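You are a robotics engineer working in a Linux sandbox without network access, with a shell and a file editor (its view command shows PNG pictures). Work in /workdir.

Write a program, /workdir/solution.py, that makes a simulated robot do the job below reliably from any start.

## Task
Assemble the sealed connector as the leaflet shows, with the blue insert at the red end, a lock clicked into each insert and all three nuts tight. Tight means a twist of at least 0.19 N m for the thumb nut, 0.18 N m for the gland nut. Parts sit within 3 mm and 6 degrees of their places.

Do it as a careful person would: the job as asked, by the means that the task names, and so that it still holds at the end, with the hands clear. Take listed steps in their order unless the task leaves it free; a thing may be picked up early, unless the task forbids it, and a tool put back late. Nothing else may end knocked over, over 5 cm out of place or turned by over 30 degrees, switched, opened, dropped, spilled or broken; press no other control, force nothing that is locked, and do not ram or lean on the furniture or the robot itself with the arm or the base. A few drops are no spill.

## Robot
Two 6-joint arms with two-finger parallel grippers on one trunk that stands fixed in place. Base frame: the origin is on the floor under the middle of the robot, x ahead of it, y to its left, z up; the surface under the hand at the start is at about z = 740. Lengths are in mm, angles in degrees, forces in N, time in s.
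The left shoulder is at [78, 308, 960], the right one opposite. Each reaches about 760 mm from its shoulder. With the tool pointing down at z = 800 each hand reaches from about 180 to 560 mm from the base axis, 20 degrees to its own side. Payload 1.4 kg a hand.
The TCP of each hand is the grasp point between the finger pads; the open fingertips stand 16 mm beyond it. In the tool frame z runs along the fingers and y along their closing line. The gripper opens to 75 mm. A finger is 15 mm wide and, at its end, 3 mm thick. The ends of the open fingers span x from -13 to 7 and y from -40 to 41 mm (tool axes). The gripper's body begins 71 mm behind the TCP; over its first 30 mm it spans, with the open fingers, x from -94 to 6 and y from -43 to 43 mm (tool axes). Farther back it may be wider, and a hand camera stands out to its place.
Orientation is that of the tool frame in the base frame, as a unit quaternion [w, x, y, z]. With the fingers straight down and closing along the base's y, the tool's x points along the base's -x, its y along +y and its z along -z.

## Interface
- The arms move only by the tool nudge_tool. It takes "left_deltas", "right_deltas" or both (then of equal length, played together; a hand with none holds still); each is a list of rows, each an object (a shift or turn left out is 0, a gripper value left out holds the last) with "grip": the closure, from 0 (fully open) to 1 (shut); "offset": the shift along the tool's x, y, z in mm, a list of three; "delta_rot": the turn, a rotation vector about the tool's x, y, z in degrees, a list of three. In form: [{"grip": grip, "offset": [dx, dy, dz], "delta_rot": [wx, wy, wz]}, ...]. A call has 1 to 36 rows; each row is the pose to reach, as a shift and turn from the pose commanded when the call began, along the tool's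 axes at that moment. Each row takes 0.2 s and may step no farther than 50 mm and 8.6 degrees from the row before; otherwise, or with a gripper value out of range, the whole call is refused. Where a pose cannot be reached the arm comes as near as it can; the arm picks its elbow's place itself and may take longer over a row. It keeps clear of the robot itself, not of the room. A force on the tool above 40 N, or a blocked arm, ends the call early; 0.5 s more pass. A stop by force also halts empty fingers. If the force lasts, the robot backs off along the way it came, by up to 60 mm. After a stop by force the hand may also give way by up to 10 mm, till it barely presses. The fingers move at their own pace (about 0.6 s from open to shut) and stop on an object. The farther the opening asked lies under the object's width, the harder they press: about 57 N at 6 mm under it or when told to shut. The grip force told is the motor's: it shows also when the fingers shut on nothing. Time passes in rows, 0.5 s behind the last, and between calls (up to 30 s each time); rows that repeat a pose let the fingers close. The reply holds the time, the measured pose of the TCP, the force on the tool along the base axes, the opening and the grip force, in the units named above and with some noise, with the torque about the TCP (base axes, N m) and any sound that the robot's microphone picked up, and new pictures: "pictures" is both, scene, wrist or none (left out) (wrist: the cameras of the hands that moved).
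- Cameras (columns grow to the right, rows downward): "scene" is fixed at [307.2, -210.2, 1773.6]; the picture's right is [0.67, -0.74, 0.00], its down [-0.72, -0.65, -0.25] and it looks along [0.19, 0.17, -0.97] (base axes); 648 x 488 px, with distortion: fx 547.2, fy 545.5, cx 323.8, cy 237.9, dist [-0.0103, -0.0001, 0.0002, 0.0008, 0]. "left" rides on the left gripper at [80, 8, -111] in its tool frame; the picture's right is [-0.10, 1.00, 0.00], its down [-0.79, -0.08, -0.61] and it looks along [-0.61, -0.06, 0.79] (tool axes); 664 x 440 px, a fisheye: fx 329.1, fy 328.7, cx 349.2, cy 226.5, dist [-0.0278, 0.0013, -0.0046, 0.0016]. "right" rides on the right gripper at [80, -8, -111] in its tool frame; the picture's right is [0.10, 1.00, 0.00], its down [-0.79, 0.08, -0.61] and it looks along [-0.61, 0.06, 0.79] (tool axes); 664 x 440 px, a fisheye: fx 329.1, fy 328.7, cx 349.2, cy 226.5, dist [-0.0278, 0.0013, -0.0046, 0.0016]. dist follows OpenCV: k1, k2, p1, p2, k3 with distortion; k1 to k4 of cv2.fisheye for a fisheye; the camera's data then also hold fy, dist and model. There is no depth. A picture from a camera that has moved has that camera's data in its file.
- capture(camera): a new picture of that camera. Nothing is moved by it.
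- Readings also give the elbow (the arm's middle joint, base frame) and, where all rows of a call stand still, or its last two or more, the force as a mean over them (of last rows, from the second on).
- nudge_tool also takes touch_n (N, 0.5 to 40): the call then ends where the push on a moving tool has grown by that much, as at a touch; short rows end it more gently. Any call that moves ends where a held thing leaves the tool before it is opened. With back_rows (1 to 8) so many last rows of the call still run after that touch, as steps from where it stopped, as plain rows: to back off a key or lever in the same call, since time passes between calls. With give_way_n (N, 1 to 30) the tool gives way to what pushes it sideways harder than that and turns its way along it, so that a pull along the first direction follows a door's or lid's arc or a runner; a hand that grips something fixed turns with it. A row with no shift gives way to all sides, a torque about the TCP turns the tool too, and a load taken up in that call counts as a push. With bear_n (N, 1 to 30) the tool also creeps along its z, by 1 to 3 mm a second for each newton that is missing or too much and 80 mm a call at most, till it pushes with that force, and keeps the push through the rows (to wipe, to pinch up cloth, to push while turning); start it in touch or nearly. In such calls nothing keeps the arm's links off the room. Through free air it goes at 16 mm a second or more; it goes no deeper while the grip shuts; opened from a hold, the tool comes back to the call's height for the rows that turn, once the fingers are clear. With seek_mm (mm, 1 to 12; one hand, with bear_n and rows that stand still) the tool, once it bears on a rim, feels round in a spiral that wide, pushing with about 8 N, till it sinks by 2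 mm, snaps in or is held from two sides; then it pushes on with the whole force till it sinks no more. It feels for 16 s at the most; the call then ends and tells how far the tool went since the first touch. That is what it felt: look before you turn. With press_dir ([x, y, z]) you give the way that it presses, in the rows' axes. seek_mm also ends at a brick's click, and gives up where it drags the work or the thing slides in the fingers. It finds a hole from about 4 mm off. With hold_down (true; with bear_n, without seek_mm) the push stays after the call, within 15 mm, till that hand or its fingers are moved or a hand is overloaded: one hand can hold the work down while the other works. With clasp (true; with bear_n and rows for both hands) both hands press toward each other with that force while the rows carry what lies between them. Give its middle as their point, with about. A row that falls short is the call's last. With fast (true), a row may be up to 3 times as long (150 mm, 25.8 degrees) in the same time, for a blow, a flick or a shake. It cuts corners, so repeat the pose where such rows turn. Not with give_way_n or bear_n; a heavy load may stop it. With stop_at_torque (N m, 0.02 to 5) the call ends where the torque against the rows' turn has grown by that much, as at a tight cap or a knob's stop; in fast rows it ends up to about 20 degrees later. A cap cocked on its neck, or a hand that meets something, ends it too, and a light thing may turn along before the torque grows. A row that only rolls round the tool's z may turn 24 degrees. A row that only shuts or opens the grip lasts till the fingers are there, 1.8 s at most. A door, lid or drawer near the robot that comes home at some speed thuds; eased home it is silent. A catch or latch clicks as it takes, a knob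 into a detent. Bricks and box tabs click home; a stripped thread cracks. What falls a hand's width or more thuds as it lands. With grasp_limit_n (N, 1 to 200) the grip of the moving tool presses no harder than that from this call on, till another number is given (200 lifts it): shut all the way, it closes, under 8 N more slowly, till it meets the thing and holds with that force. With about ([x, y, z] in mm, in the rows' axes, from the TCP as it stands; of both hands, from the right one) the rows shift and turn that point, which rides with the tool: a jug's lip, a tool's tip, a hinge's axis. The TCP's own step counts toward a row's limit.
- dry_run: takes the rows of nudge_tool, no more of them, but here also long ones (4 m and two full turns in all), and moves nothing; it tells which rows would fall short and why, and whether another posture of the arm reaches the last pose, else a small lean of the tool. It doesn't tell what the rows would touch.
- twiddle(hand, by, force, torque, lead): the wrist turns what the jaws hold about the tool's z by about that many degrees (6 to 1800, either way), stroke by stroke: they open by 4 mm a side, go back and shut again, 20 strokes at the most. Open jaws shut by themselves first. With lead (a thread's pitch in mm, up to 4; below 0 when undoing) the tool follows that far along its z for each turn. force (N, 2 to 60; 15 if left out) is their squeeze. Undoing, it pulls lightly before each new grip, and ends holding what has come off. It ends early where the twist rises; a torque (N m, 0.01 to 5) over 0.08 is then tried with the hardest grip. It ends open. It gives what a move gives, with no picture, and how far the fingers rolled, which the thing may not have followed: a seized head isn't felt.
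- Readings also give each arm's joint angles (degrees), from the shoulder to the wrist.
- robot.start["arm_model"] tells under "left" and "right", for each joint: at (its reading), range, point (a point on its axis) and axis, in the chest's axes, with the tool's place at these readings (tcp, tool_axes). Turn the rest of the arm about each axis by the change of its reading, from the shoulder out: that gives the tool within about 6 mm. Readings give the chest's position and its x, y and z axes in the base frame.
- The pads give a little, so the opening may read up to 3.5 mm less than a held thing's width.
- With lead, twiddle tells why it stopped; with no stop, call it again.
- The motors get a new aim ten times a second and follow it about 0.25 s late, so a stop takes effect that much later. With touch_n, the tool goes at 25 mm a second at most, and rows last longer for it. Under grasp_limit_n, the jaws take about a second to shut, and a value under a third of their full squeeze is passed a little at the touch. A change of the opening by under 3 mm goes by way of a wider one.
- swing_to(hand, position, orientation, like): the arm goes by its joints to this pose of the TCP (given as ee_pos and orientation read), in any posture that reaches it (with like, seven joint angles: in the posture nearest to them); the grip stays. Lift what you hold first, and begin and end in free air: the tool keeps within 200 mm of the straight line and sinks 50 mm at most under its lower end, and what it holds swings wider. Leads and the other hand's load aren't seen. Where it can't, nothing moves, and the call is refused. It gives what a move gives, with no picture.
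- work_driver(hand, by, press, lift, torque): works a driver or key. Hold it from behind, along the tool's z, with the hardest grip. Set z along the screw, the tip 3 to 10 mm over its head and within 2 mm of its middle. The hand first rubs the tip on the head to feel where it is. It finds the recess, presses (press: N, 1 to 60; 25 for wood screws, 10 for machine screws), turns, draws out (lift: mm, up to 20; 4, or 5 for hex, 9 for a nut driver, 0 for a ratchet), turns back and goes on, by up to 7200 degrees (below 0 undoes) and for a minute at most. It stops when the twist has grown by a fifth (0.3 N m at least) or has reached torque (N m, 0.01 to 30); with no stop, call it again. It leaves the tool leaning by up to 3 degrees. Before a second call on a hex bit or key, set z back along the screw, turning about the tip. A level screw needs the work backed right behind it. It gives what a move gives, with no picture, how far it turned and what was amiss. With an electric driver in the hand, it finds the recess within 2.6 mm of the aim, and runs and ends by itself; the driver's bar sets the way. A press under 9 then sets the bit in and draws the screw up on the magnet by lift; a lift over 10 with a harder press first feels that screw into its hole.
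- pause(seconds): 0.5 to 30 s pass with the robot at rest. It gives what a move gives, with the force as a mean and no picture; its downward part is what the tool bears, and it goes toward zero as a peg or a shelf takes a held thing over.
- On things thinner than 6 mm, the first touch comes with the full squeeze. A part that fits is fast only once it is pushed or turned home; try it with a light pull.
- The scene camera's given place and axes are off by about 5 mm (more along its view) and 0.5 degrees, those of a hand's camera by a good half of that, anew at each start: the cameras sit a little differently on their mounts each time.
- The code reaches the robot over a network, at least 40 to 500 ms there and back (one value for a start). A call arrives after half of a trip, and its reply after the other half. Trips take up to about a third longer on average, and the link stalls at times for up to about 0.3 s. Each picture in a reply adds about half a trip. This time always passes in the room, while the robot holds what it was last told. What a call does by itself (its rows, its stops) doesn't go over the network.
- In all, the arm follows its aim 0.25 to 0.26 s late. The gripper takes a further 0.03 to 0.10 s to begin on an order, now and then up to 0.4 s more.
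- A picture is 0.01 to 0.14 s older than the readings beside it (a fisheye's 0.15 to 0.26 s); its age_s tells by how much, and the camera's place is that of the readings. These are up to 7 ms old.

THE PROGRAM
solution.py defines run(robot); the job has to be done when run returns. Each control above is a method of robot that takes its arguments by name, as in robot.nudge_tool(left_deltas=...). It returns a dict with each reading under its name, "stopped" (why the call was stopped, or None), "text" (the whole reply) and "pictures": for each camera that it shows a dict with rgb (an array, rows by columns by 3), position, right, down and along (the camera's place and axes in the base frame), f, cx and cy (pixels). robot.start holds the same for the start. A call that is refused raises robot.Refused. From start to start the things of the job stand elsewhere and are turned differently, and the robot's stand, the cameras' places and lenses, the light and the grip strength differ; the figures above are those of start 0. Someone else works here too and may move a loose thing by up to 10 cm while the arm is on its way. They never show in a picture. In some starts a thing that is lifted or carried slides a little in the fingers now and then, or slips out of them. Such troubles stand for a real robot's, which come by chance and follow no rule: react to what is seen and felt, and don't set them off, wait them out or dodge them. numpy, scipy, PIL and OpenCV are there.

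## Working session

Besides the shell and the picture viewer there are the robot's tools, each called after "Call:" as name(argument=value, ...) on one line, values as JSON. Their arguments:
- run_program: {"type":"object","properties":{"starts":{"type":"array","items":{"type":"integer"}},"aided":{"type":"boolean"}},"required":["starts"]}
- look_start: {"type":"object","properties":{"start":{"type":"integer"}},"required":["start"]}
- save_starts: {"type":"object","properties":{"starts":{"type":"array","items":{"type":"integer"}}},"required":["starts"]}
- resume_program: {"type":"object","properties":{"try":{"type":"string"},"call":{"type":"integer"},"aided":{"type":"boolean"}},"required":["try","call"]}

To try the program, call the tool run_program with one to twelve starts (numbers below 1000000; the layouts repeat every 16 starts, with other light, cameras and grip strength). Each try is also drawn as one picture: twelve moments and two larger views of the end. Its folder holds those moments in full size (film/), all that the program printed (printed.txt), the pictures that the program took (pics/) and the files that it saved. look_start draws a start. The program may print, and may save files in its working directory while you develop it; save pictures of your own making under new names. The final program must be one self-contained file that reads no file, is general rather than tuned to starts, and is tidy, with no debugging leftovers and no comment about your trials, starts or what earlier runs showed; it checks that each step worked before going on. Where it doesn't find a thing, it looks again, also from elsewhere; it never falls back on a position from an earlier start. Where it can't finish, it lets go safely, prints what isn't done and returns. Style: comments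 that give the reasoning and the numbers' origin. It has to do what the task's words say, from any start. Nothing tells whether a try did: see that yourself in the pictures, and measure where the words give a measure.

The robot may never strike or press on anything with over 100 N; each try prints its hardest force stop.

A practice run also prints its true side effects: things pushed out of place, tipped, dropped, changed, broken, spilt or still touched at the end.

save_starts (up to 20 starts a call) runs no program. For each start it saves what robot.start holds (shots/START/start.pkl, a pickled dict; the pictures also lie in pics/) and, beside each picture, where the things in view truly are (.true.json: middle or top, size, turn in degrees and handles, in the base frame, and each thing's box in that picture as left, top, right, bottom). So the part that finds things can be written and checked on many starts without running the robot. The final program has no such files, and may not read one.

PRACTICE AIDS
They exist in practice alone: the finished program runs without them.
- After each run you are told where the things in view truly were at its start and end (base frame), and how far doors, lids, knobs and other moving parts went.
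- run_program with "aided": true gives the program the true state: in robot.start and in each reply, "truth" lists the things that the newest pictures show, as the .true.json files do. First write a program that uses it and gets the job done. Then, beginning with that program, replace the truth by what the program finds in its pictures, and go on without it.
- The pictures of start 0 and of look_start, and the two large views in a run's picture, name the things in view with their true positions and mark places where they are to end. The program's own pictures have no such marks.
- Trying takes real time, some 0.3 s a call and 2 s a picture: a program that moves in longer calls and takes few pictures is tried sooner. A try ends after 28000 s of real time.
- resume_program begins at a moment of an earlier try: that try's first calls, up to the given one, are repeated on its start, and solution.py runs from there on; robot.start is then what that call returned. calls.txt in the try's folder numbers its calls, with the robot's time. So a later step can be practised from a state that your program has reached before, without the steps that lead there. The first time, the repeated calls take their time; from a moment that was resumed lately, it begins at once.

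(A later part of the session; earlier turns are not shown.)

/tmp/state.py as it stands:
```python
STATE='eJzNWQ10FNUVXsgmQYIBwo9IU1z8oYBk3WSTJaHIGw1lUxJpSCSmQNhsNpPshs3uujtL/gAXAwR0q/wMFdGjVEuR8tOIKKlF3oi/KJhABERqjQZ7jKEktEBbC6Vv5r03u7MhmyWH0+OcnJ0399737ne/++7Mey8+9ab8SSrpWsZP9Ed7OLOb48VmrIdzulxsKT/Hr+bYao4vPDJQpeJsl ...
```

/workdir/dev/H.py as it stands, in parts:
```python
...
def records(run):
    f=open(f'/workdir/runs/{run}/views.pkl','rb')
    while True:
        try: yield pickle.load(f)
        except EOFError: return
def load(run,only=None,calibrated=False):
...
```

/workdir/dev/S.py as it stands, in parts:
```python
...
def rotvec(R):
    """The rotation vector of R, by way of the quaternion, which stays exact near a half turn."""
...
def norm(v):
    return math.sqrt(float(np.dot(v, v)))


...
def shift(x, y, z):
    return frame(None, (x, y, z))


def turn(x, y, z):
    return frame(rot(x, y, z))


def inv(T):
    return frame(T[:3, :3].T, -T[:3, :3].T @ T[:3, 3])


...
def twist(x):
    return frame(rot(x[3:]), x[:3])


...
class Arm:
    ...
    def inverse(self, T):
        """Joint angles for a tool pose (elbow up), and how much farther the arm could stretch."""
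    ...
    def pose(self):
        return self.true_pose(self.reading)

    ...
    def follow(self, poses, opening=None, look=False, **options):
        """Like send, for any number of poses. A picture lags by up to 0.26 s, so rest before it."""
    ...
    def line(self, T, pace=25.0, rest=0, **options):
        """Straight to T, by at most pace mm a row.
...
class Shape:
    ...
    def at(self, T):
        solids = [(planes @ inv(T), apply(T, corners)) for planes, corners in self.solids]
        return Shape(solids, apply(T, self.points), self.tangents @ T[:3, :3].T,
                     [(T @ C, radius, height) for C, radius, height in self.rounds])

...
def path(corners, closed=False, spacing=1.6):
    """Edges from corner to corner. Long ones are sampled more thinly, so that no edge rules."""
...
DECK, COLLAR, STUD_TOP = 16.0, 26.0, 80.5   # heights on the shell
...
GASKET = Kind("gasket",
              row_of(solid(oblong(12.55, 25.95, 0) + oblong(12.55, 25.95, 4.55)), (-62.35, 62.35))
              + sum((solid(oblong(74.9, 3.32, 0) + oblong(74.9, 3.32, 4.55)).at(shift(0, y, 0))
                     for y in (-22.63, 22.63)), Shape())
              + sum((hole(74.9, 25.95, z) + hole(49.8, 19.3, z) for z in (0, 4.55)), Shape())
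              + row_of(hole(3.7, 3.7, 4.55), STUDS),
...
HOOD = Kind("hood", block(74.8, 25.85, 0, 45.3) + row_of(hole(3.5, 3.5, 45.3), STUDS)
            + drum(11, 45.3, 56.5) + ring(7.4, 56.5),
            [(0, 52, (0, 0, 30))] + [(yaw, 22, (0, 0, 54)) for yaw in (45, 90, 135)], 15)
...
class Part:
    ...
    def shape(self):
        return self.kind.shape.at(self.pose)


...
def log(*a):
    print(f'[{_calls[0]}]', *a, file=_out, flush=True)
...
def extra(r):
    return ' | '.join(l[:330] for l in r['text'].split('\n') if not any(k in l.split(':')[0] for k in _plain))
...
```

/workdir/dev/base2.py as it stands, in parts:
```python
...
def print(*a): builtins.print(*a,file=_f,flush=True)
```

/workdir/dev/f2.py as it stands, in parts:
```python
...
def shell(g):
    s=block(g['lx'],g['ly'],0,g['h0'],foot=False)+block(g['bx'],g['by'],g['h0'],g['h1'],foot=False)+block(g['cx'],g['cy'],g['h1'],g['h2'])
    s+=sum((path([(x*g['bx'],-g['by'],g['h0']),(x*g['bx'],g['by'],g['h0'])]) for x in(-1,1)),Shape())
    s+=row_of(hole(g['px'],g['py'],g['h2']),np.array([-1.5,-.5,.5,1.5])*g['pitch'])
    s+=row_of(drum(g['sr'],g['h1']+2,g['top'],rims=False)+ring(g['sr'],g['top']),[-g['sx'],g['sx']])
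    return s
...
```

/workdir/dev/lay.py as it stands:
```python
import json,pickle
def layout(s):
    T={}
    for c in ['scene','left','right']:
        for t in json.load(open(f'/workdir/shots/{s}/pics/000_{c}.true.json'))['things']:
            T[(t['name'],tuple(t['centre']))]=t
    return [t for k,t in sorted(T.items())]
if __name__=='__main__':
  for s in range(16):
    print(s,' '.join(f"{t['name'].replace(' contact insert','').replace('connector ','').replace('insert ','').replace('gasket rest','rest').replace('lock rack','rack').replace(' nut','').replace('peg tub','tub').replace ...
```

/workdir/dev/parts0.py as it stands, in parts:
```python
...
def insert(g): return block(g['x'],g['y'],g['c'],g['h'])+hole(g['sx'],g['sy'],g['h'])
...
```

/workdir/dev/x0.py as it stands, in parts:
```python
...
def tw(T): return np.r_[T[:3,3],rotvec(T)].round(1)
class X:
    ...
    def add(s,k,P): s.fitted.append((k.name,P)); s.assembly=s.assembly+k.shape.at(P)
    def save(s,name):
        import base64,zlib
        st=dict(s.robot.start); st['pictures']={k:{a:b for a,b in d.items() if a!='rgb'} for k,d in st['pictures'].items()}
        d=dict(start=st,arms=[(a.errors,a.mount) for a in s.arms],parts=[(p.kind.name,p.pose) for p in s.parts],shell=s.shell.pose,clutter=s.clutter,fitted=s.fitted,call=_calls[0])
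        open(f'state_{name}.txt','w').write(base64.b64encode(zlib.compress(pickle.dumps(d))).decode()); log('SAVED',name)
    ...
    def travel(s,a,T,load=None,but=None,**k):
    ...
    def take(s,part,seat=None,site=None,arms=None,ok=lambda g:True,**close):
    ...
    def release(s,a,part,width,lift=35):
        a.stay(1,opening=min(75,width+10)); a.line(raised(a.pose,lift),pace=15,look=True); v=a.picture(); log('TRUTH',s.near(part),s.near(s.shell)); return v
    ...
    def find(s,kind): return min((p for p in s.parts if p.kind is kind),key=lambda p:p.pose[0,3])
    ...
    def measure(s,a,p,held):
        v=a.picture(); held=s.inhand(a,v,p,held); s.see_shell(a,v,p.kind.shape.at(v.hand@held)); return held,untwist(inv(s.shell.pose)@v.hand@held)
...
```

```bash
cd /workdir; cat dev/x0.py dev/H.py dev/build.py dev/mk.sh dev/lg.sh dev/show.py dev/x4.py dev/x5.py
```

```text
NAMES={'connector shell':SHELL,'insert lock':LOCK,'gasket':GASKET,'connector hood':HOOD,'thumb nut':THUMB_NUT,'gland nut':GLAND_NUT}
NAMES.update({k.name.replace(' ',' contact '):k for k in INSERTS})
def tpose(t): return frame(rot(0,0,t['yaw']),[*t['centre'][:2],t['foot_top_z'][0]])
def coarse(v,shape,P,w=40):
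    gx=cv2.Sobel(v.image,cv2.CV_32F,1,0)/8;gy=cv2.Sobel(v.image,cv2.CV_32F,0,1)/8
    p,t=shape.edges(apply(inv(P),v.eye));p=apply(P,p);uv,n=v.normals(p[::2],t[::2]@P[:3,:3].T);H,W=gx.shape[:2]
    gx=np.pad(gx,((w,w),(w,w),(0,0)));gy=np.pad(gy,((w,w),(w,w),(0,0)));Sc=np.zeros((2*w+1,2*w+1),np.float32)
    for (u,q),nn in zip(np.round(uv).astype(int),n):
        if 0<=u<W and 0<=q<H:
            a=gx[q:q+2*w+1,u:u+2*w+1];b=gy[q:q+2*w+1,u:u+2*w+1]
            Sc+=np.minimum(np.linalg.norm(a*nn[0]+b*nn[1],axis=2),6)-np.minimum(np.linalg.norm(a*nn[1]-b*nn[0],axis=2),6)
    Sc=cv2.GaussianBlur(Sc,(0,0),1);out=[]
    for _ in range(4):
        j,i=np.unravel_index(Sc.argmax(),Sc.shape);Sc[max(j-6,0):j+7,max(i-6,0):i+7]=-1e9
        c=v.project(P[:3,3]);a=v.rays(c);b=v.rays(c+[i-w,j-w]);k=np.cross(a,b)
        out.append(shift(*v.eye)@frame(rot(np.degrees(k)))@shift(*-v.eye)@P)
    return out
def tw(T): return np.r_[T[:3,3],rotvec(T)].round(1)
class X:
    def __init__(s,robot,state=None):
        if state:
            import base64,zlib
            st=pickle.loads(zlib.decompress(base64.b64decode(state)))
            robot.start={**st['start'],**{k:v for k,v in robot.start.items() if k!='pictures'}}
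        s.robot=robot=Spy(robot); s.arms=[Arm(robot,k) for k in('left','right')]; s.L,s.R=s.arms; s.assembly=SHELL.shape; s.parts=[]; s.clutter=[]
        if state:
            for a,(e,m) in zip(s.arms,st['arms']): a.correct(e); a.mount=m
            K={k.name:k for k in NAMES.values()}
            s.parts=[Part(K[n],P) for n,P in st['parts']]; s.shell=Part(SHELL,st['shell']); s.clutter=st['clutter']; s.fitted=[]
            for n,P in st['fitted']: s.add(K[n],P)
            _calls[0]=st['call']
        else: s.fitted=[]
    def add(s,k,P): s.fitted.append((k.name,P)); s.assembly=s.assembly+k.shape.at(P)
    def save(s,name):
        import base64,zlib
        st=dict(s.robot.start); st['pictures']={k:{a:b for a,b in d.items() if a!='rgb'} for k,d in st['pictures'].items()}
        d=dict(start=st,arms=[(a.errors,a.mount) for a in s.arms],parts=[(p.kind.name,p.pose) for p in s.parts],shell=s.shell.pose,clutter=s.clutter,fitted=s.fitted,call=_calls[0])
        open(f'state_{name}.txt','w').write(base64.b64encode(zlib.compress(pickle.dumps(d))).decode()); log('SAVED',name)
    def relief(s,but=None):
        return Relief([p.shape for p in s.parts if p is not but]+([s.assembly.at(s.shell.pose)] if but is not s.shell else [])+[block(a/2,b/2,0,c).at(P) for (a,b,c),P in s.clutter])
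    def travel(s,a,T,load=None,but=None,**k):
        pts=hand_skin(k.get('opening') or a.opening)
        if load is not None: pts=np.vstack([pts,load.skin(8)])
        rel=s.relief(but)
        def up(P,h):
            P=raised(P,max(0,TABLE+h-apply(P,pts)[:,2].min()))
            while a.slack(P)<2: P=shift(*(a.base-P[:3,3])*[.01,.01,0])@P
            return P
        for h in(20,45,70,100):
            A,B=up(a.pose,h),up(T,h)
            if all(rel.depth(apply(P,pts),10)[3]==0 and apply(P,pts)[:,2].min()>TABLE+10 for P in a.arc(A,B,15)): break
        a.aim=a.reading
        return a.follow(a.arc(a.pose,A,25)+[A]+a.arc(A,B)+[B]+a.arc(B,T,25),**k)
    def park(s,a): s.travel(a,frame(downward(0),(270,-a.sign*430,985)))
    def survey(s):
        views=[];T={}
        def cam(a,R,eye): return frame(R,np.array(eye)-R@a.mount[:3,3])
        def shot(a,P):
            a.aim=a.reading; a.follow(a.arc(a.pose,P),look=True,opening=75); views.append(a.picture())
            for t in s.robot.truth: T[t['name'],tuple(t['centre'])]=t
        for t in s.robot.truth: T[t['name'],tuple(t['centre'])]=t
        P=tpose([t for t in T.values() if t['name']=='connector shell'][0]); c=P[:3,3]
        for a in s.arms: a.follow(a.arc(a.pose,frame(downward(0),(270,-a.sign*430,985))))
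        for a in s.arms:
            shot(a,cam(a,downward(0,-4),(310,-a.sign*140,1040))); shot(a,cam(a,downward(0,10),(410,-a.sign*130,1010)))
            az=math.degrees(math.atan2(*(c-a.base)[1::-1]))
            for yaw,pitch in((-50,10),(0,0),(50,10),(0,30)):
                for d in range(210,330,10):
                    R=rot(0,0,az)@rot(0,-pitch-(d-210)/5,0)@downward(yaw); Q=cam(a,R,c-R@np.array([-.45,0,.89])*d)
                    if a.slack(Q)>6 and apply(Q,hand_skin(75))[:,2].min()>850: shot(a,Q); break
            a.follow(a.arc(a.pose,frame(downward(0),(270,-a.sign*430,985))))
            log('mount',find_mount(a,[v for v in views if v.arm is a]))
        spot=Spot(P,np.array([1,1,.2,.1,.1,.2]));SS=[]
        for v in views:
            if not v.shows(P[None,:3,3])[0]: continue
            f=max((Fit([v],SHELL.shape,Q,[20,20,20,4,4,4],windows=(8,5,3.5,2.5,2,1.5)) for Q in coarse(v,SHELL.shape,P)),key=lambda f:f.score)
            if f.score>.55 and f.seen>150: SS.append(Sighting(v,spot,f))
        calibrate(s.arms,SS); log(len(SS),[a.errors.round(1) for a in s.arms])
        s.shell=Part(SHELL,spot.pose)
        for t in T.values():
            k=NAMES.get(t['name'])
            if k is None: s.clutter.append((t['size'],tpose(t)))
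            elif k is not SHELL: s.parts.append(Part(k,tpose(t)))
        log([(p.kind.name,p.pose[:3,3]) for p in s.parts])
    def near(s,part):
        T=[t for t in s.robot.truth if NAMES.get(t['name']) is part.kind]
        return min(T,key=lambda t:norm(np.array(t['centre'][:2])-part.pose[:2,3])) if T else None
    def take(s,part,seat=None,site=None,arms=None,ok=lambda g:True,**close):
        for attempt in range(3):
            rel=s.relief(part);best=[]
            for g in grips(part):
                if not ok(g): continue
                T=part.pose@g.pose; c=g.rank*.3+rel.depth(apply(T,g.skin))@[2,.3,.05,.02]
                for t in part.kind.turns if len(part.kind.turns)<3 else (0,):
                    if seat is not None and s.assembly.distance(apply(seat@turn(0,0,t)@g.pose,hand_skin(g.width+1))).min()<.3: continue
                    E=(s.shell.pose@seat if seat is not None else site)@turn(0,0,t)
                    for a in arms or s.arms: best.append((c+strain(a,T,HOVER)+strain(a,E@g.pose,75),len(best),a,g,t))
            c,_,a,g,t=min(best); log('TAKE',part.kind.name,a.side,round(c,1),g.pitch,g.width,t)
            if c==math.inf: raise Setback('no grip')
            for b in s.arms:
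                if b is not a and abs(b.pose[1,3])<400: s.park(b)
            s.travel(a,raised(part.pose@g.pose,HOVER),opening=g.opening,look=True); v=a.picture(); tr=s.near(part)
            if tr and norm(np.array(tr['centre'][:2])-part.pose[:2,3])>8 and part is not s.shell: log('MOVED',tr); part.pose=tpose(tr); continue
            shape=s.assembly if part is s.shell else part.kind.shape
            tilt=8 if part.kind is GASKET else .5
            f=max((Fit([v],shape,shift(x,y,0)@part.pose,[4,4,3 if tilt<1 else 8,tilt,tilt,3],windows=(10,7,4,2.5,2,1.5)) for x,y in((0,0),(3,0),(-3,0),(0,3),(0,-3))),key=lambda f:f.score)
            log('fit',round(f.score,2),f.seen,tw(f.pose),'was',tw(part.pose),f.doubt.round(2))
            part.pose=f.pose; break
        T=part.pose@g.pose
        a.line(raised(T,25)); a.line(T,pace=10); a.stay(1,opening=0,**close); a.stay(2)
        held=inv(a.pose)@part.pose
        a.line(raised(a.pose,30),pace=15,look=True); v=a.picture()
        return a,s.inhand(a,v,part,held),t
    def inhand(s,a,v,part,held):
        shape=s.assembly if part is s.shell else part.kind.shape
        f=Fit([v],shape,v.hand@held,[2,1,2,1,5,1],axes=v.hand[:3,:3],windows=(6,4,2.5,2,1.5))
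        new=inv(v.hand)@f.pose; log('inhand',round(f.score,2),f.seen,'shift',(apply(new,f.pivot)-apply(held,f.pivot)).round(2),rotvec(new@inv(held)).round(1),'y',apply(new,f.pivot)[1].round(2),f.doubt.round(2)); return new
    def see_shell(s,a,v,load):
        f=Fit([v],s.assembly,s.shell.pose,[3,3,3,.7,.7,1.5],others=load,windows=(8,5,3.5,2.5,2,1.5)); log('shell',round(f.score,2),f.seen,tw(f.pose),f.doubt.round(2)); s.shell.pose=f.pose
    def align(s,a,part,held,seat):
        """seat: pose in shell frame to be reached in free air"""
        s.travel(a,raised(s.shell.pose@seat@inv(held),20),load=part.kind.shape.at(held),but=part,look=True)
        for i in range(4):
            v=a.picture(); held=s.inhand(a,v,part,held); s.see_shell(a,v,part.kind.shape.at(v.hand@held))
            e=untwist(inv(s.shell.pose@seat)@v.hand@held); log('OFF',e.round(2))
            if i and norm(e[:2])<.5 and abs(e[5])<.7: break
            a.line(s.shell.pose@seat@inv(held),pace=10,rest=1,look=i<3)
        return held
    def where(s,a,held): log('REL',untwist(inv(s.shell.pose)@a.pose@held).round(2))
    def press(s,a,n,rows=5,**k): a.stay(rows,bear_n=n,press_dir=(a.reading[:3,:3].T@[0,0,-1]).tolist(),**k)
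    def release(s,a,part,width,lift=35):
        a.stay(1,opening=min(75,width+10)); a.line(raised(a.pose,lift),pace=15,look=True); v=a.picture(); log('TRUTH',s.near(part),s.near(s.shell)); return v
    def move_shell(s,site):
        a,held,t=s.take(s.shell,site=site,arms=[s.R])
        s.travel(a,raised(site,8)@inv(held),load=s.assembly.at(held),but=s.shell); a.line(raised(site,8)@inv(held)); a.line(raised(site,-3)@inv(held),pace=3)
        s.shell.pose=site; v=s.release(a,s.shell,a.opening,75); s.see_shell(a,v,Shape())
    def find(s,kind): return min((p for p in s.parts if p.kind is kind),key=lambda p:p.pose[0,3])
    def put(s,p,site,**k):
        a,held,t=s.take(p,site=site,**k); site=site@turn(0,0,t)
        s.travel(a,raised(site,8)@inv(held),load=p.kind.shape.at(held),but=p); a.line(raised(site,8)@inv(held)); a.line(raised(site,-2)@inv(held),pace=3)
        p.pose=site; s.release(a,p,a.opening)
    def measure(s,a,p,held):
        v=a.picture(); held=s.inhand(a,v,p,held); s.see_shell(a,v,p.kind.shape.at(v.hand@held)); return held,untwist(inv(s.shell.pose)@v.hand@held)
def corner_path(hx,hy,sx,sy,ty,tx,m,o,dips):
    """poses of the peg in the hole's frame (origin at rim)"""
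    c=np.array([sx*hx,sy*hy,0.]); s=np.array([sx,sy,0.])
    def P(off,z,k): return shift(*(c+s*off+[0,0,z]))@turn(-sy*tx*k,sx*ty*k,0)@shift(*-c)
    return P
def plug(x,p,hole,hx,hy,ty,tx,mx,my,depth,force):
    seat=raised(hole,-depth)
    a,held,t=x.take(p,seat,ok=lambda g:g.width>=24 and abs(g.pitch)<=45); t=turn(0,0,t)
    H=lambda Q:x.shell.pose@hole@Q@t@inv(held)
    def mk(sx,sy):
        c=np.array([sx*hx,sy*hy,0.])
        return lambda ox,oy,z,k: shift(*(c+[sx*ox,sy*oy,z]))@turn(-sy*tx*k,sx*ty*k,0)@shift(*-c)
    opts=[(strain(a,H(mk(sx,sy)(0,0,0,1)),25),sx,sy) for sx in((1,) if hx>5 else (1,-1)) for sy in(1,-1)]; c,sx,sy=min(opts); P=mk(sx,sy); log('corner',opts)
    def show(tag,new=False):
        nonlocal held
        h,e=x.measure(a,p,held); Q=inv(hole)@twist(e)@inv(t); log('ST',tag,(apply(Q,[sx*hx,sy*hy,0])-[sx*hx,sy*hy,0]).round(1),rotvec(Q).round(1),a.force.round(1),x.shell.pose[:2,3].round(1),extra(a.reply))
        if new: held=h
    x.travel(a,raised(H(P(-mx,-my,2,1)),18),load=p.kind.shape.at(held),but=p,look=True); show('high',True)
    for i in range(2): a.line(H(P(-mx,-my,2.5,1)),pace=8,rest=1,look=True); show('above',True)
    a.line(H(P(-mx,-my,1.5,1)))
    a.follow([H(P(-mx,-my,z,1)) for z in(0,-2,-4,-6)],look=True); show('down')
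    a.follow([H(P(-mx+(mx+2.5)*u,-my+(my+2.5)*u,-7,1)) for u in(.25,.5,.75,1)],look=True); show('slid')
    a.follow([H(P(2.5,2.5,-7-2*(1-k),k)) for k in(.8,.6,.4)]+[H(P(2,2,-9-2*(1-k),k)) for k in(.2,0,0)]+[H(P(o,o,z,0)) for o,z in((1,-11),(0,-11))],look=True); show('in')
    z=-11
    while a.force[2]<force and z>-50:
        z-=3; a.follow([H(P(0,0,z,0))]*2); log('PUSH',z,untwist(inv(x.shell.pose@hole)@a.pose@held@inv(t))[:5].round(1),a.force.round(1),extra(a.reply))
    a.follow([H(P(0,0,-depth-1,0))]*2)
    x.release(a,p,a.opening,30); x.parts.remove(p); x.add(p.kind,seat)
import os,sys,pickle,glob,time,subprocess
os.environ['OFFLINE']='1'
subprocess.run([sys.executable,'/workdir/dev/build.py','lib'])
sys.path.insert(0,'/workdir/dev')
import S
from S import *
class Fake:
    def __init__(s,start): s.start=start; s.truth=start.get('truth')
def records(run):
    f=open(f'/workdir/runs/{run}/views.pkl','rb')
    while True:
        try: yield pickle.load(f)
        except EOFError: return
def load(run,only=None,calibrated=False):
    robot=Fake(pickle.load(open(f'/workdir/runs/{run}/start.pkl','rb')))
    arms={s:Arm(robot,s) for s in('left','right')}; views=[]
    for i,v in enumerate(records(run)):
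        if only is not None and i not in only: views.append(None); continue
        a=arms[v['side']]; a.reading=v['reading']; a.opening=v['opening']
        if calibrated: a.correct(v['errors']); a.mount=v['mount']
        d=dict(v['data']); d['rgb']=cv2.imdecode(d['rgb'],1)
        w=View(d,a); w.truth=v['truth']; w.call=v['call']; w.rec=v; views.append(w)
    return robot,arms,views
def tpose(t):
    return frame(rot(0,0,t['yaw']),[*t['centre'][:2],t['foot_top_z'][0]])
def overlay(view,items,scale=3,pad=25,box=None):
    """items: (shape,pose) ; crop round them"""
    U=[]
    for shape,pose in items:
        p,_=shape.edges(apply(inv(pose),view.eye)); U.append(view.project(apply(pose,p)))
    A=np.vstack(U) if U else None
    x0,y0,x1,y1=box or (*np.maximum(A.min(0)-pad,0).astype(int),*np.minimum(A.max(0)+pad,view.size).astype(int))
    im=view.data['rgb'][y0:y1,x0:x1,::-1]
    if im.size==0: return np.zeros((10,10,3),np.uint8)
    im=cv2.resize(im,None,fx=scale,fy=scale,interpolation=cv2.INTER_CUBIC)
    for k,uv in enumerate(U):
        for u in (uv-[x0,y0]+.5)*scale-.5: cv2.circle(im,tuple((u*16).astype(int)),12,[(0,255,0),(255,0,255),(255,255,0)][k%3],-1,cv2.LINE_AA,4)
    return im
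def sheet(ims,out='/tmp/a.png',width=1900):
    rows=[[]]
    for i in ims:
        i=i[:,:width]
        if sum(j.shape[1]+4 for j in rows[-1])+i.shape[1]>width: rows.append([])
        rows[-1].append(i)
    H=sum(max(j.shape[0] for j in r)+4 for r in rows if r); M=np.zeros((H,max(sum(j.shape[1]+4 for j in r) for r in rows),3),np.uint8); y=0
    for r in rows:
        if not r: continue
        x=0
        for j in r: M[y:y+j.shape[0],x:x+j.shape[1]]=j; x+=j.shape[1]+4
        y+=max(j.shape[0] for j in r)+4
    cv2.imwrite(out,M)
RUNS=[f'005_start{s}' for s in (0,1,2,3,4,5,6,9,12,13,14,15)]
def dims(make,g,obs,its=6,fixed=(),prior=1.0,verbose=True):
    """obs: list of dict(views,pose,spread,prior,margin); joint fit of shape numbers"""
    keys=[k for k in g if k not in fixed]
    for it in range(its):
        A=np.zeros((len(keys),)*2);b=np.zeros(len(keys)); sh=make(g); sc=[]
        alt=[make({**g,k:g[k]+.003}) for k in keys]
        for o in obs:
            f=Fit(o['views'],sh,o['pose'],o['spread'],prior=o['prior'],windows=(3,2,1.5) if it else (5,3.5,2.5,2),margin=o.get('margin',1.0)); o['pose']=P=f.pose; sc.append(f.score); o['score']=f.score
            if f.score<o.get('least',.4): continue
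            Jp=[];Jg=[];M=[];W=[]; c=apply(P,f.pivot)
            for v in o['views']:
                eye=apply(inv(P),v.eye); E=lambda s:Shape((),s.points,s.tangents,s.rounds).edges(eye)
                p,t=E(sh); vis=~sh.hides(p,eye); p=apply(P,p); vis&=v.shows(p) if o.get('margin',1) else True
                if not vis.any(): continue
                uv,n=v.normals(p,t@P[:3,:3].T); w=3 if it<its-2 else 2; m,con=v.find_edges(uv,n,w)
                sl=np.stack([((v.project(p+.05*a)-uv)*n).sum(1)/.05 for a in np.eye(3)],1)
                Jp.append(np.c_[sl,np.radians(np.cross(p-c,sl))])
                Jg.append(np.stack([((apply(P,q)-p)*sl).sum(1)/.003 if len(q:=E(s)[0])==len(p) else 0*m for s in alt],1))
                M.append(m);W.append(vis*np.clip(con/FAINT-.8,0,1)/(1+(m/(.3*w))**2))
            Jp,Jg,M,W=np.vstack(Jp),np.vstack(Jg),np.concatenate(M),np.concatenate(W)
            St=np.diag(1/np.array(o['spread'],float)**2); back=np.r_[apply(o['prior'],f.pivot)-c,rotvec(o['prior'][:3,:3]@P[:3,:3].T)]
            Hpp=Jp.T@(Jp*W[:,None])+St;Hpg=Jp.T@(Jg*W[:,None]);K=np.linalg.solve(Hpp,Hpg)
            A+=Jg.T@(Jg*W[:,None])-Hpg.T@K;b+=Jg.T@(W*M)-K.T@(Jp.T@(W*M)+St@back)
        x=np.linalg.solve(A+prior*np.eye(len(keys)),b)
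        for k,d in zip(keys,x): g[k]+=float(d)
        if verbose and it in(0,its-2,its-1): print({k:round(x,2) for k,x in g.items()},'score',np.round(np.percentile(sc,[10,50,90]),2))
    return g
import sys,glob,re
# build.py [final|dbg] [extra files...] : joins src/*.py into solution.py
mode=sys.argv[1]; extra=sys.argv[2:]
files=sorted(f for f in glob.glob('/workdir/src/*.py') if not f.endswith('z_dbg.py'))
txt=''.join(open(f).read() for f in files)
if mode=='final':
    txt=''.join(l for l in txt.splitlines(True) if not l.rstrip().endswith('# DBG'))
else:
    txt+='\n'+open('/workdir/src/z_dbg.py').read()
for f in extra: txt+='\n'+open(f).read()
open('/workdir/dev/S.py' if mode=='lib' else '/workdir/solution.py','w').write(txt)
#!/bin/bash
# mk.sh exp.py [state file]
cd /workdir
if [ -n "$2" ]; then echo "STATE='$(cat $2)'" > /tmp/state.py; else echo "STATE=None" > /tmp/state.py; fi
python3 dev/build.py dbg dev/x0.py /tmp/state.py $1
#!/bin/bash
# lg.sh run pattern
grep -E "$2" /workdir/runs/$1*/out.txt | sed -E "s/'press_dir': \[[^]]*\]//; s/'size': [^]]*\], //g; s/'name': //g; s/'centre': //g; s/'foot_top_z': //g; s/  +/ /g; s/\[ /[/g" | cut -c1-${3:-220}
import sys
from H import *
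# show.py run scale box|- idx...
run,scale,box=sys.argv[1],float(sys.argv[2]),sys.argv[3]
idx=[int(i) for i in sys.argv[4:]]
ims=[]
for i,v in enumerate(records(run)):
    if i in idx:
        im=cv2.imdecode(v['data']['rgb'],1)[:,:,::-1]
        if box!='-': x0,y0,x1,y1=map(int,box.split(',')); im=im[y0:y1,x0:x1]
        im=cv2.resize(im,None,fx=scale,fy=scale,interpolation=cv2.INTER_CUBIC); cv2.putText(im,str(i),(3,14),0,.5,(0,255,255),1); ims.append(im)
sheet(ims,width=1600)
HELD,TT=eval('''[[-0.9999735039757608, -0.00024671117086598167, -0.007275333671855103, 1.9923670377666554], [-0.00025074153319563317, 0.9999998156214628, 0.0005530693636845811, -0.12107487713086584], [0.007275195882049442, 0.000554878937864618, -0.9999733814628471, 41.71841121859143], [0.0, 0.0, 0.0, 1.0]], 0''')
def run(robot):
    x=X(robot,STATE); p=x.find(INSERTS[3]); a=x.R; held=np.array(HELD); t=turn(0,0,TT)
    P=corner_path(9.4,14.9,1,1,14,9,0,0,0); hole=shift(36,0,26)
    H=lambda Q:x.shell.pose@hole@Q@t@inv(held)
    def show(tag):
        nonlocal held
        held,e=x.measure(a,p,held); log('ST',tag,(e[:5]-[36,0,26,0,0]).round(1),a.force.round(1),x.shell.pose[:2,3].round(1),extra(a.reply))
    a.line(H(P(-2.5,3,1)),rest=1); a.line(H(P(-2.5,3,1)),look=True); show('above')
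    a.line(H(P(-2.5,2,1)))
    a.follow([H(P(-2.5,z,1)) for z in(0,-2,-4,-6)],look=True); show('down')
    a.follow([H(P(o,-7,1)) for o in(-1.5,0,1.5,2.5)],look=True); show('slid')
    a.follow([H(P(2.5,-7-2*(1-k),k)) for k in(.8,.6,.4)],look=True); show('half')
    a.follow([H(P(2,-9-2*(1-k),k)) for k in(.2,0,0)],look=True); show('upright')
    a.follow([H(P(o,z,0)) for o,z in((1,-12),(0,-13),(0,-14))],look=True); show('in')
    for z in(-17,-20,-23,-26):
        a.follow([H(P(0,z,0))],look=True); show(z)
        if a.force[2]>12: break
    for side in((2.5,0),(-2.5,0),(0,2.5)):
        a.line(H(P(0,-7,0)),pace=3); base=x.shell.pose.copy()
        for z in(-6,-4,-3,-2,-1.3,-.6,0,.7):
            a.follow([base@hole@shift(*side,z)@t@inv(held)],look=True); show((side,z))
        a.line(H(P(-2.5,3,1)),rest=1); a.line(H(P(-2.5,2,1)))
        a.follow([H(P(-2.5,z,1)) for z in(0,-2,-4,-6)]+[H(P(o,-7,1)) for o in(-1.5,0,1.5,2.5)]+[H(P(2.5,-7-2*(1-k),k)) for k in(.8,.6,.4)]+[H(P(2,-9-2*(1-k),k)) for k in(.2,0,0)]+[H(P(o,z,0)) for o,z in((1,-12),(0,-13),(0,-14))],look=True); show('again')
    x.release(a,p,30)
def run(robot):
    x=X(robot,STATE)
    for k,px in zip(INSERTS,POCKETS): plug(x,x.find(k),shift(px,0,26),9.4,14.9,14,9,2.5,2.5,20,8)
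    x.save('ins')
    for px in POCKETS:
        try: plug(x,x.find(LOCK),shift(px,0,42),2.4,10,18,14,2.2,2.5,10.5,22)
        except Setback as e: log('ST fail',e)
    x.save('locks')
```

```bash
cd /workdir; ls runs; ls runs/012*/ runs/012*/film; python3 dev/lay.py | sed -n 1,200p | cut -c1-420
```

```text
002_start0
003_start10
003_start11
003_start7
003_start8
004_start10
005_start0
005_start1
005_start12
005_start13
005_start14
005_start15
005_start2
005_start3
005_start4
005_start5
005_start6
005_start9
006_start13
006_start2
006_start4
006_start9
007_start7
008_start7
009_start7
010_start7
011_start7
012_start7
013_start7
runs/012_start7/:
calls.txt
film
film.png
out.txt
pics
printed.txt
solution.py
start.pkl
state_ins.txt
state_locks.txt
views.pkl

runs/012_start7/film:
00_47s.png
01_65s.png
02_77s.png
03_97s.png
04_120s.png
05_136s.png
06_165s.png
07_185s.png
08_221s.png
09_264s.png
10_294s.png
11_343s.png
0 blue(692,17,180) peg(400,330,-10) hood(522,-284,87) shell(583,-84,71) gasket(420,-117,16,t6) rest(393,-100,-102) gland(324,-277,158) green(676,118,74) lock(455,111,5,z7) lock(547,118,5,z7) lock(557,209,-104) lock(637,138,-176,t90) thumb(387,-249,130) thumb(408,-335,-165) white(359,72,-51) yellow(388,28,-97)
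1 blue(592,123,-113) hood(518,-129,88) shell(527,37,-164) gasket(333,88,22,t6) rest(353,35,-90) gland(315,-122,-80) green(520,168,81) lock(352,216,29) lock(422,168,99) lock(465,319,168) lock(634,268,60) tub(350,355,-90) thumb(393,-93,-33) thumb(455,-57,-134) white(309,193,179) yellow(374,173,-79)
2 blue(501,39,-90) hood(542,-286,168) shell(533,-62,0) gasket(366,-119,102,z12) rest(353,-115,-90) gland(323,-269,28) green(550,41,-20) lock(352,58,-90) lock(391,107,0,z7) lock(483,107,0,z7) lock(605,76,-177) tub(350,205,-90) thumb(292,-343,-35) thumb(293,-170,-168) white(326,2,19) yellow(447,49,9)
3 blue(610,99,-80) hood(544,-193,178) shell(537,-47,-149) gasket(488,79,-180) gland(365,-230,-76) green(616,164,37) lock(273,222,34) lock(453,273,89) lock(472,314,22) lock(607,209,-62) rack(460,207,-90) tub(350,305,-90) thumb(342,-148,135) thumb(409,-77,179) white(287,96,84) yellow(489,138,-110)
4 blue(535,55,161) peg(350,430,-10) hood(575,-236,-8) shell(512,-73,60) gasket(369,-118,-91,t13) rest(353,-15,-90) gland(290,-127,-17) green(603,206,96) lock(325,255,95,t90) lock(523,243,-17,t90) lock(531,287,-156) lock(598,155,93) thumb(373,-130,152) thumb(385,-205,180) white(495,148,-9) yellow(502,102,99)
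5 blue(582,51,-28) peg(350,480,-10) hood(568,-149,7) shell(529,-42,11) gasket(345,35,-91,z12) rest(345,35,-91) gland(277,-16,-42) green(600,114,163) lock(505,187,-170) lock(505,274,-6,z7) lock(509,120,95) lock(551,269,-6,z7) thumb(336,-206,66) thumb(418,-133,96) white(379,157,-172) yellow(451,165,-3)
6 blue(509,53,32) peg(350,380,-10) hood(564,-204,19) shell(554,-58,-148) gasket(331,-131,16,t9) rest(351,-74,-92) gland(321,-244,-82) green(570,70,-101) lock(296,76,22) lock(453,239,173) lock(480,106,43) lock(483,157,0,z7) thumb(400,-229,-118) thumb(426,-56,-86) white(353,47,5) yellow(414,86,-62)
7 blue(559,34,-78) peg(350,430,-10) hood(553,-192,-168) shell(480,-15,-90) gasket(294,-8,107,t5) rest(353,-15,-90) gland(291,-241,149) green(554,172,38) lock(290,124,140) lock(440,128,110) lock(440,222,3,z7) lock(630,175,-122) thumb(305,-144,-140) thumb(381,-155,-85) white(531,121,69) yellow(368,108,-13)
8 blue(496,111,-90) peg(350,480,-10) hood(526,-120,28) shell(545,-7,1) gasket(284,66,91) rest(353,35,-90) gland(384,-148,-97) green(513,152,-122) lock(373,144,93) lock(402,201,-144) lock(515,203,-24) lock(626,246,-169) thumb(413,-94,-116) thumb(414,-4,-55) white(411,98,-149) yellow(505,61,-19)
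9 blue(451,75,13) hood(551,-193,-16) shell(555,-44,0) gasket(283,-63,-82) rest(353,-15,-90) gland(367,-240,-97) green(635,60,163) lock(386,209,-3,z7) lock(505,305,159) lock(572,29,-152) lock(585,101,-147) rack(455,206,-93) thumb(298,-178,44) thumb(394,-174,86) white(515,105,-18) yellow(448,18,-118)
10 blue(469,110,169) peg(300,430,-10) hood(486,-215,-7) shell(462,-68,-96) gasket(268,161,86) gland(240,-71,-141) green(589,-4,45) lock(335,93,-99) lock(400,79,123) lock(496,159,75) lock(547,110,177) tub(300,305,-90) thumb(310,-144,-113) thumb(368,-188,45) white(238,33,165) yellow(358,-2,-154)
11 blue(432,88,2) hood(488,-253,1) shell(479,-82,-106) gasket(353,-121,-69,t12) rest(341,-99,-104) gland(283,-261,147) green(524,49,40) lock(300,105,-35) lock(361,54,97) lock(460,231,152) lock(526,96,-60) rack(410,157,-90) thumb(234,-125,169) thumb(244,-202,10) white(239,23,-139) yellow(310,47,172)
12 blue(605,62,-96) hood(566,-239,9) shell(577,-58,-60) gasket(391,-108,54,t15) rest(353,-65,-90) gland(277,-187,-135) green(473,7,18) lock(356,97,-131) lock(515,215,-156) lock(573,208,24) lock(631,105,12) tub(350,255,-90) thumb(325,-287,-123) thumb(443,-278,77) white(377,44,-128) yellow(506,79,-131)
13 blue(614,89,22) hood(615,-122,84) shell(489,25,-93) gasket(339,18,49,t12) rest(353,35,-90) gland(333,-131,166) green(560,31,40) lock(307,217,-123) lock(325,258,-155) lock(383,199,-4) lock(486,313,73) rack(460,257,-90) thumb(410,-75,-124) thumb(454,-178,65) white(325,163,128) yellow(433,205,-82)
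14 blue(603,121,9) hood(538,-131,163) shell(533,-23,173) gasket(329,-6,103,t15) rest(355,-70,-92) gland(331,-184,-27) green(535,58,169) lock(371,163,1,z7) lock(417,164,1,z7) lock(556,132,-75) lock(596,56,-5) tub(350,255,-90) thumb(301,-117,171) thumb(471,-249,-36) white(383,111,117) yellow(430,68,-86)
15 blue(466,78,-111) hood(634,-29,62) shell(487,-56,72) gasket(326,46,16,t6) rest(353,-15,-90) gland(295,-156,27) green(587,90,-19) lock(289,158,-4) lock(367,208,-31) lock(512,195,-2,z7) lock(520,344,134) tub(350,305,-90) thumb(358,-212,176) thumb(373,-121,12) white(342,158,-47) yellow(463,138,40)
```

View /workdir/start0/pics/000_right.png

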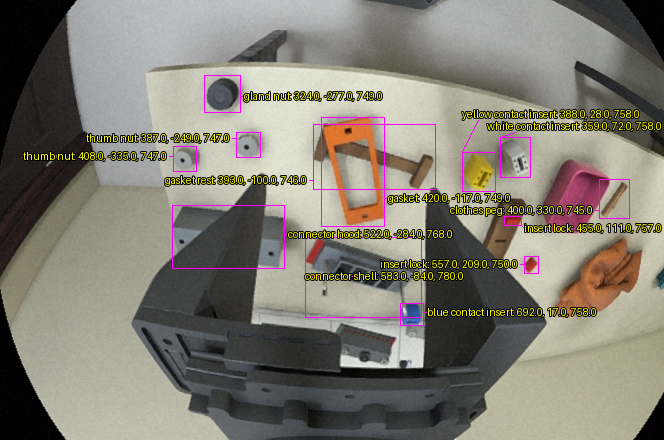

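```bash
cd /workdir; cat > dev/x7.py <<'EOF'
def lower(x,p,seat,top,ok=lambda g:abs(g.pitch)<=15,force=6):
    a,held,t=x.take(p,seat,arms=[x.R],ok=ok); t=turn(0,0,t)
    H=lambda z,ox=0,oy=0,yaw=0:x.shell.pose@shift(ox,oy,z-seat[2,3])@seat@turn(0,0,yaw)@t@inv(held)
    def show(tag,new=False):
        nonlocal held
        h,e=x.measure(a,p,held); Q=inv(shift(*seat[:2,3],0))@twist(e)@inv(t); log('ST',tag,tw(Q),a.force.round(1),x.shell.pose[:2,3].round(1),extra(a.reply))
        if new: held=h
        return Q
    x.travel(a,H(top+18),load=p.kind.shape.at(held),but=p,look=True); show('high',True)
    for i in range(4):
        a.line(H(top+3),pace=8,rest=1,look=True); Q=show('above',True)
        if i and norm(Q[:2,3])<.4 and abs(rotvec(Q)[2])<.3: break
    a.line(H(top+2))
    for z in(0,-2,-4,-6):
        a.follow([H(top+z)],look=True); Q=show(z)
        if a.force[2]>force: break
    return a,H,show,Q
def run(robot):
    x=X(robot,STATE)
    p=x.find(GASKET); a,H,show,Q=lower(x,p,shift(0,0,DECK),STUD_TOP)
    if Q[2,3]>STUD_TOP-3: return
    for z in(60,40,30,24,18,14,11):
        a.follow([H(z+4),H(z)],look=True); show(z)
        if a.force[2]>8: break
    x.release(a,p,a.opening,80); x.parts.remove(p); x.add(GASKET,shift(0,0,DECK)); x.save('gasket')
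    p=x.find(HOOD); a,H,show,Q=lower(x,p,shift(0,0,DECK+4.55),STUD_TOP)
    if Q[2,3]>STUD_TOP-3: return
    for z in(60,40,30,24,18,14,11):
        a.follow([H(z+4),H(z)],look=True); show(z)
        if a.force[2]>8: break
    x.release(a,p,a.opening,50); x.parts.remove(p); x.add(HOOD,shift(0,0,DECK+4.55)); x.save('hood')
EOF
dev/mk.sh dev/x7.py runs/007_start7/state_shell.txt
```

```text
(no output)
```

Call:
resume_program(try="007_start7", call=22, aided=true)

```text
start 7: the program ran to its end; ended at 78 s after 15 calls; force stops 0; side effects: shell gasket is still touched; picture: runs/014_start7/film.png
truly, at the start (base frame, mm): connector shell middle [480.0, -15.0, 780.0], turned -90.0 degrees; blue contact insert middle [559.0, 34.0, 758.0], turned -78.0 degrees; white contact insert middle [531.0, 121.0, 758.0], turned 69.0 degrees; green contact insert middle [554.0, 172.0, 758.0], turned 38.0 degrees; yellow contact insert middle [368.0, 108.0, 758.0], turned -13.0 degrees; gasket middle [294.0, -8.0, 749.0], turned 107.0 degrees; connector hood middle [553.0, -192.0, 768.0], turned -168.0 degrees; insert lock middle [290.0, 124.0, 750.0], turned 140.0 degrees; insert lock middle [440.0, 128.0, 750.0], turned 110.0 degrees; insert lock middle [440.0, 222.0, 757.0], turned 3.0 degrees; insert lock middle [630.0, 175.0, 750.0], turned -122.0 degrees; thumb nut middle [381.0, -155.0, 747.0], turned -85.0 degrees; thumb nut middle [305.0, -144.0, 747.0], turned -140.0 degrees; gland nut middle [291.0, -241.0, 749.0], turned 149.0 degrees; gasket rest middle [353.0, -15.0, 746.0], turned -90.0 degrees; clothes peg middle [350.0, 430.0, 745.0], turned -10.0 degrees
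truly, at the end (base frame, mm): connector shell middle [443.0, -77.0, 780.0], turned -70.0 degrees; blue contact insert middle [559.0, 34.0, 758.0], turned -78.0 degrees; white contact insert middle [531.0, 121.0, 758.0], turned 69.0 degrees; green contact insert middle [554.0, 172.0, 758.0], turned 38.0 degrees; yellow contact insert middle [368.0, 108.0, 758.0], turned -13.0 degrees; gasket middle [446.0, -85.0, 825.0], turned -70.0 degrees; connector hood middle [553.0, -192.0, 768.0], turned -168.0 degrees; insert lock middle [290.0, 124.0, 750.0], turned 140.0 degrees; insert lock middle [440.0, 128.0, 750.0], turned 110.0 degrees; insert lock middle [440.0, 222.0, 757.0], turned 3.0 degrees; insert lock middle [630.0, 175.0, 750.0], turned -122.0 degrees; thumb nut middle [381.0, -155.0, 747.0], turned -85.0 degrees; thumb nut middle [305.0, -144.0, 747.0], turned -140.0 degrees; gland nut middle [291.0, -241.0, 749.0], turned 149.0 degrees; gasket rest middle [353.0, -15.0, 746.0], turned -90.0 degrees; clothes peg middle [350.0, 430.0, 745.0], turned -10.0 degrees
```

```bash
cd /workdir; dev/lg.sh 014 'TAKE|fit|inhand|shell|ST|view' 170; python3 dev/show.py 014_start7 1.1 - 1 4 7
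```

```text
[22] TAKE gasket right 3.1 0 52 0
[23] view 0
[23] fit 0.9 279 [296.4 -7.1 748.7 -4.2 2.7 106.6] was [294. -8. 740. 0. 0. 107.] [0.06 0.1 0.28 0.26 0.56 0.08]
[28] view 1
[28] inhand 0.92 266 shift [-1.49 0.23 -1.28] [0.7 -0.2 -0.3] y -0.12 [0.09 0.05 0.18 0.41 0.16 0.06]
[30] view 2
[30] inhand 0.87 266 shift [-0.15 -0.03 0.02] [0.1 0. 0. ] y -0.15 [0.09 0.05 0.17 0.42 0.16 0.06]
[30] shell 0.7 401 [444.3 -76.5 740.5 0.5 0.8 -70. ] [0.1 0.15 0.49 0.27 0.26 0.09]
[30] ST high [-1.7 1.5 99.1 -0.7 -0.7 0.5] [-0.4 -0.2 0.2] [444.3 -76.5] 
[31] view 3
[31] inhand 0.84 266 shift [0. -0. 0.01] [0. -0. 0.] y -0.15 [0.08 0.05 0.18 0.42 0.16 0.06]
[31] shell 0.67 384 [445. -76.7 740.4 1.5 1.8 -70.1] [0.1 0.14 0.51 0.26 0.33 0.09]
[31] ST above [-2. -0.1 83.7 -0.2 -1.4 -0.1] [0. -0.1 0.2] [445. -76.7] 
[32] view 4
[32] inhand 0.85 266 shift [0.01 -0.01 -0.01] [-0.1 -0. -0. ] y -0.16 [0.09 0.05 0.18 0.42 0.16 0.06]
[32] shell 0.68 402 [445. -76.4 740.6 1.9 2.1 -69.9] [0.1 0.13 0.51 0.23 0.33 0.09]
[32] ST above [-1.9 -0.3 83.4 0.2 -0.1 -0.3] [1.6 1.1 2. ] [445. -76.4] 
[33] view 5
[33] inhand 0.84 266 shift [-0. -0. -0.01] [0. -0. 0.] y -0.16 [0.09 0.05 0.18 0.42 0.16 0.06]
[33] shell 0.71 385 [445.1 -76.7 740.4 1.9 2.2 -69.8] [0.1 0.13 0.5 0.22 0.33 0.08]
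[33] ST above [-0.5 -0. 83.4 0.2 -0.2 -0.4] [-1.5 -0.2 0. ] [445.1 -76.7] 
[34] view 6
[34] inhand 0.84 266 shift [-0. 0.01 0.02] [-0. -0. 0.] y -0.16 [0.09 0.05 0.18 0.42 0.16 0.06]
[34] shell 0.7 383 [444.7 -76.3 740.5 2. 2.3 -69.9] [0.1 0.13 0.5 0.23 0.31 0.09]
[34] ST above [1.1 0.2 83.8 -0.3 -0. 0.1] [-0. -0.2 0.1] [444.7 -76.3] 
[36] view 7
[36] inhand 0.87 265 shift [-0.04 0.01 0.44] [0.1 -1.3 0.1] y -0.15 [0.09 0.05 0.18 0.42 0.17 0.06]
[36] shell 0.71 384 [444. -75.2 740.4 1.8 2.5 -69.6] [0.1 0.13 0.5 0.22 0.32 0.09]
[36] ST 0 [1.1 0.1 82.4 0.4 -1.4 0. ] [1.1 0.8 5.3] [444. -75.2] 
[37] view 8
[37] inhand 0.88 265 shift [-0.03 0.01 0.44] [0.2 -1.4 0.1] y -0.15 [0.09 0.05 0.18 0.42 0.17 0.07]
[37] shell 0.7 383 [443.3 -74.3 739.9 1.8 2.4 -69.7] [0.1 0.13 0.49 0.23 0.31 0.09]
[37] ST -2 [1.1 0.4 82.2 -0.2 -1.5 0. ] [-1.1 -2.2 6.4] [443.3 -74.3] 
```

View /tmp/a.png

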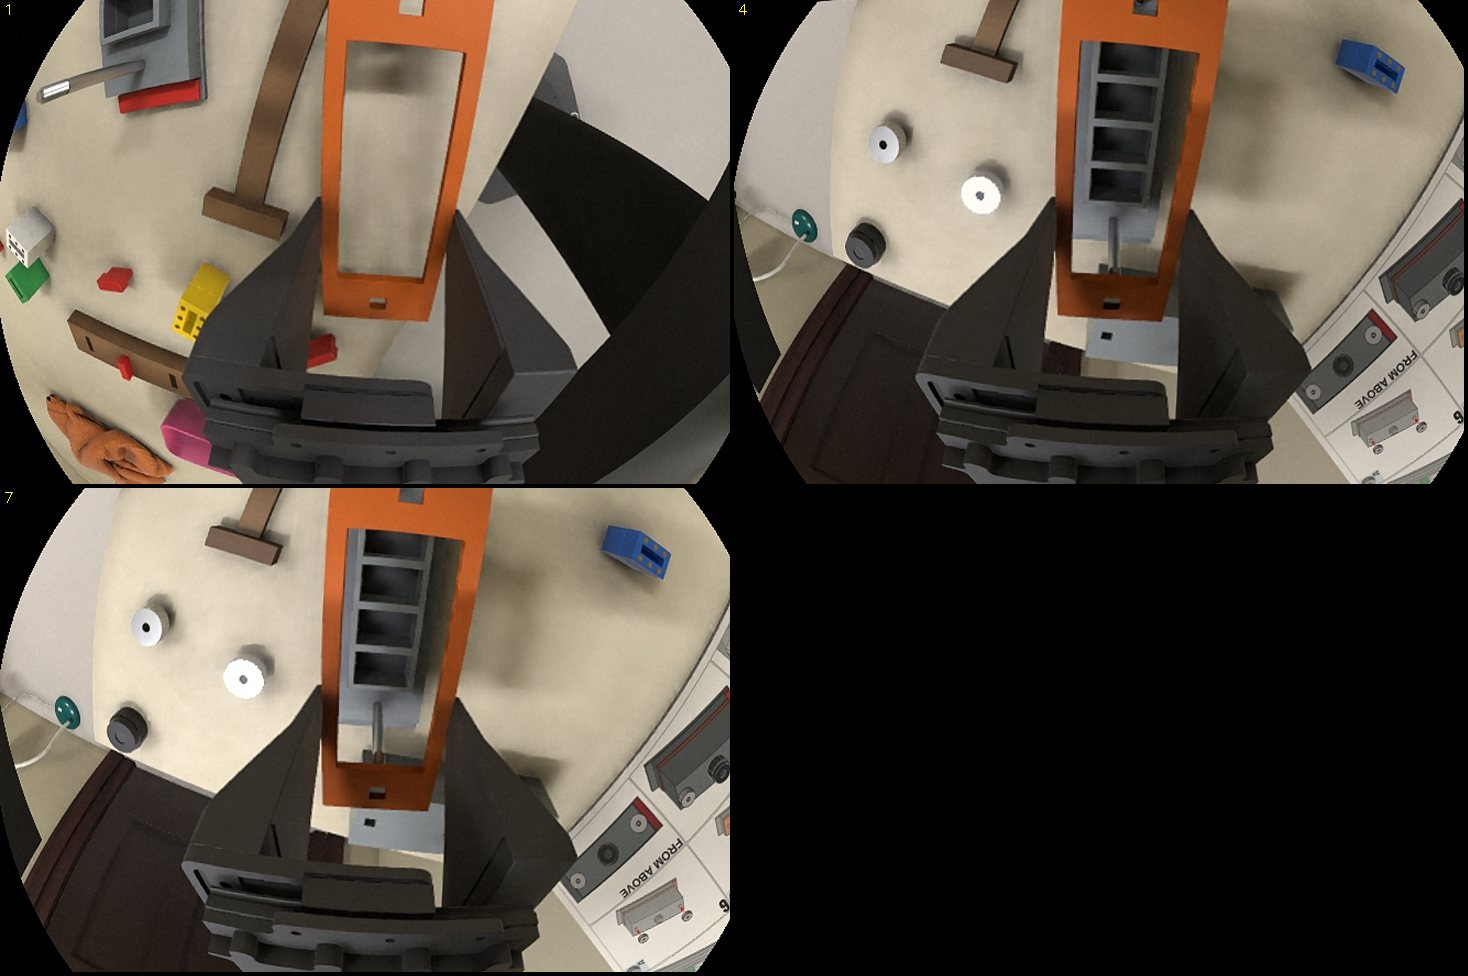

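```bash
cd /workdir; dev/lg.sh 014 '^\[(29|3[0-9])\] r ' 170; python3 - <<'EOF'
import sys; sys.path.insert(0,'/workdir/dev')
from H import *
for i,v in enumerate(records('014_start7')):
    if i==0:
        r,arms,_=load('014_start7',only=[])
    a=arms['right']
    print(i,v['reading'][:3,3],a.inverse(v['reading'])[0].round(2))
EOF
tail -3 runs/014_start7/calls.txt | cut -c1-400
```

```text
[29] r 18 at [362.7 -44.2 857. ] err [-0.1 0.3 1.1 0.1 0.2 0.2] F [1.2 0.2 0. ] w 50.8 
[30] r 12 at [452.7 -94. 855.2] err [0.3 0.2 1. -0.3 0.4 0.5] F [-0.4 -0.2 0.2] w 50.8 
[31] r 5 at [451.7 -96.4 839.5] err [0.1 -0.2 0.2 -0.1 -0.1 -0.2] F [0. -0.1 0.2] w 50.8 
[32] r 3 at [451.6 -97.4 838.6] err [-0.9 1.2 -0.1 0.4 -0. -0.1] F [1.6 1.1 2. ] w 50.8 
[33] r 3 at [452.6 -99. 838.4] err [-0.1 0. -0.2 -0. -0.2 -0.3] F [-1.5 -0.2 0. ] w 50.8 
[34] r 3 at [453.3 -100.2 838.7] err [0.3 -0.8 0.2 0. 0.3 0. ] F [-0. -0.2 0.1] w 50.8 
[35] r 1 at [452.9 -99. 838.6] err [0.3 0.2 1.1 -0. 0.2 0.4] F [1.7 -0.1 5. ] w 50.8 
[36] r 2 at [452.8 -98.9 837.6] err [0.2 0.2 2.1 0.1 -0.3 0.4] F [1.1 0.8 5.3] w 50.8 
[37] r 2 at [452.3 -97.9 837. ] err [-0.1 -0.1 3.6 -0.1 -0.1 0.1] F [-1.1 -2.2 6.4] w 50.8 
0 [290.1   6.3 804.1] [ 58.17  40.98  90.17  50.27  90.45 -47.93]
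1 [293.    6.4 792.4] [ 59.46  45.43  86.41  52.42  94.69 -45.76]
2 [453.5 -98.5 853.6] [21.5  43.37 73.69 64.98 90.23 92.38]
3 [ 452.3 -100.9  837.9] [21.08 43.04 78.04 60.2  89.73 92.69]
4 [ 452.2 -101.8  836.9] [20.29 42.69 79.22 58.92 87.94 91.89]
5 [ 453.1 -103.4  836.7] [20.06 42.78 79.13 58.94 87.94 91.65]
6 [ 453.8 -104.6  837. ] [19.75 43.41 78.03 59.94 87.61 90.92]
7 [ 453.3 -103.3  835.9] [19.94 42.98 79.03 58.79 87.63 90.87]
8 [ 452.8 -102.3  835.3] [20.11 43.48 78.3  59.53 87.7  91.03]
35 75.5 s nudge_tool
36 76.7 s nudge_tool
37 78.2 s nudge_tool
```

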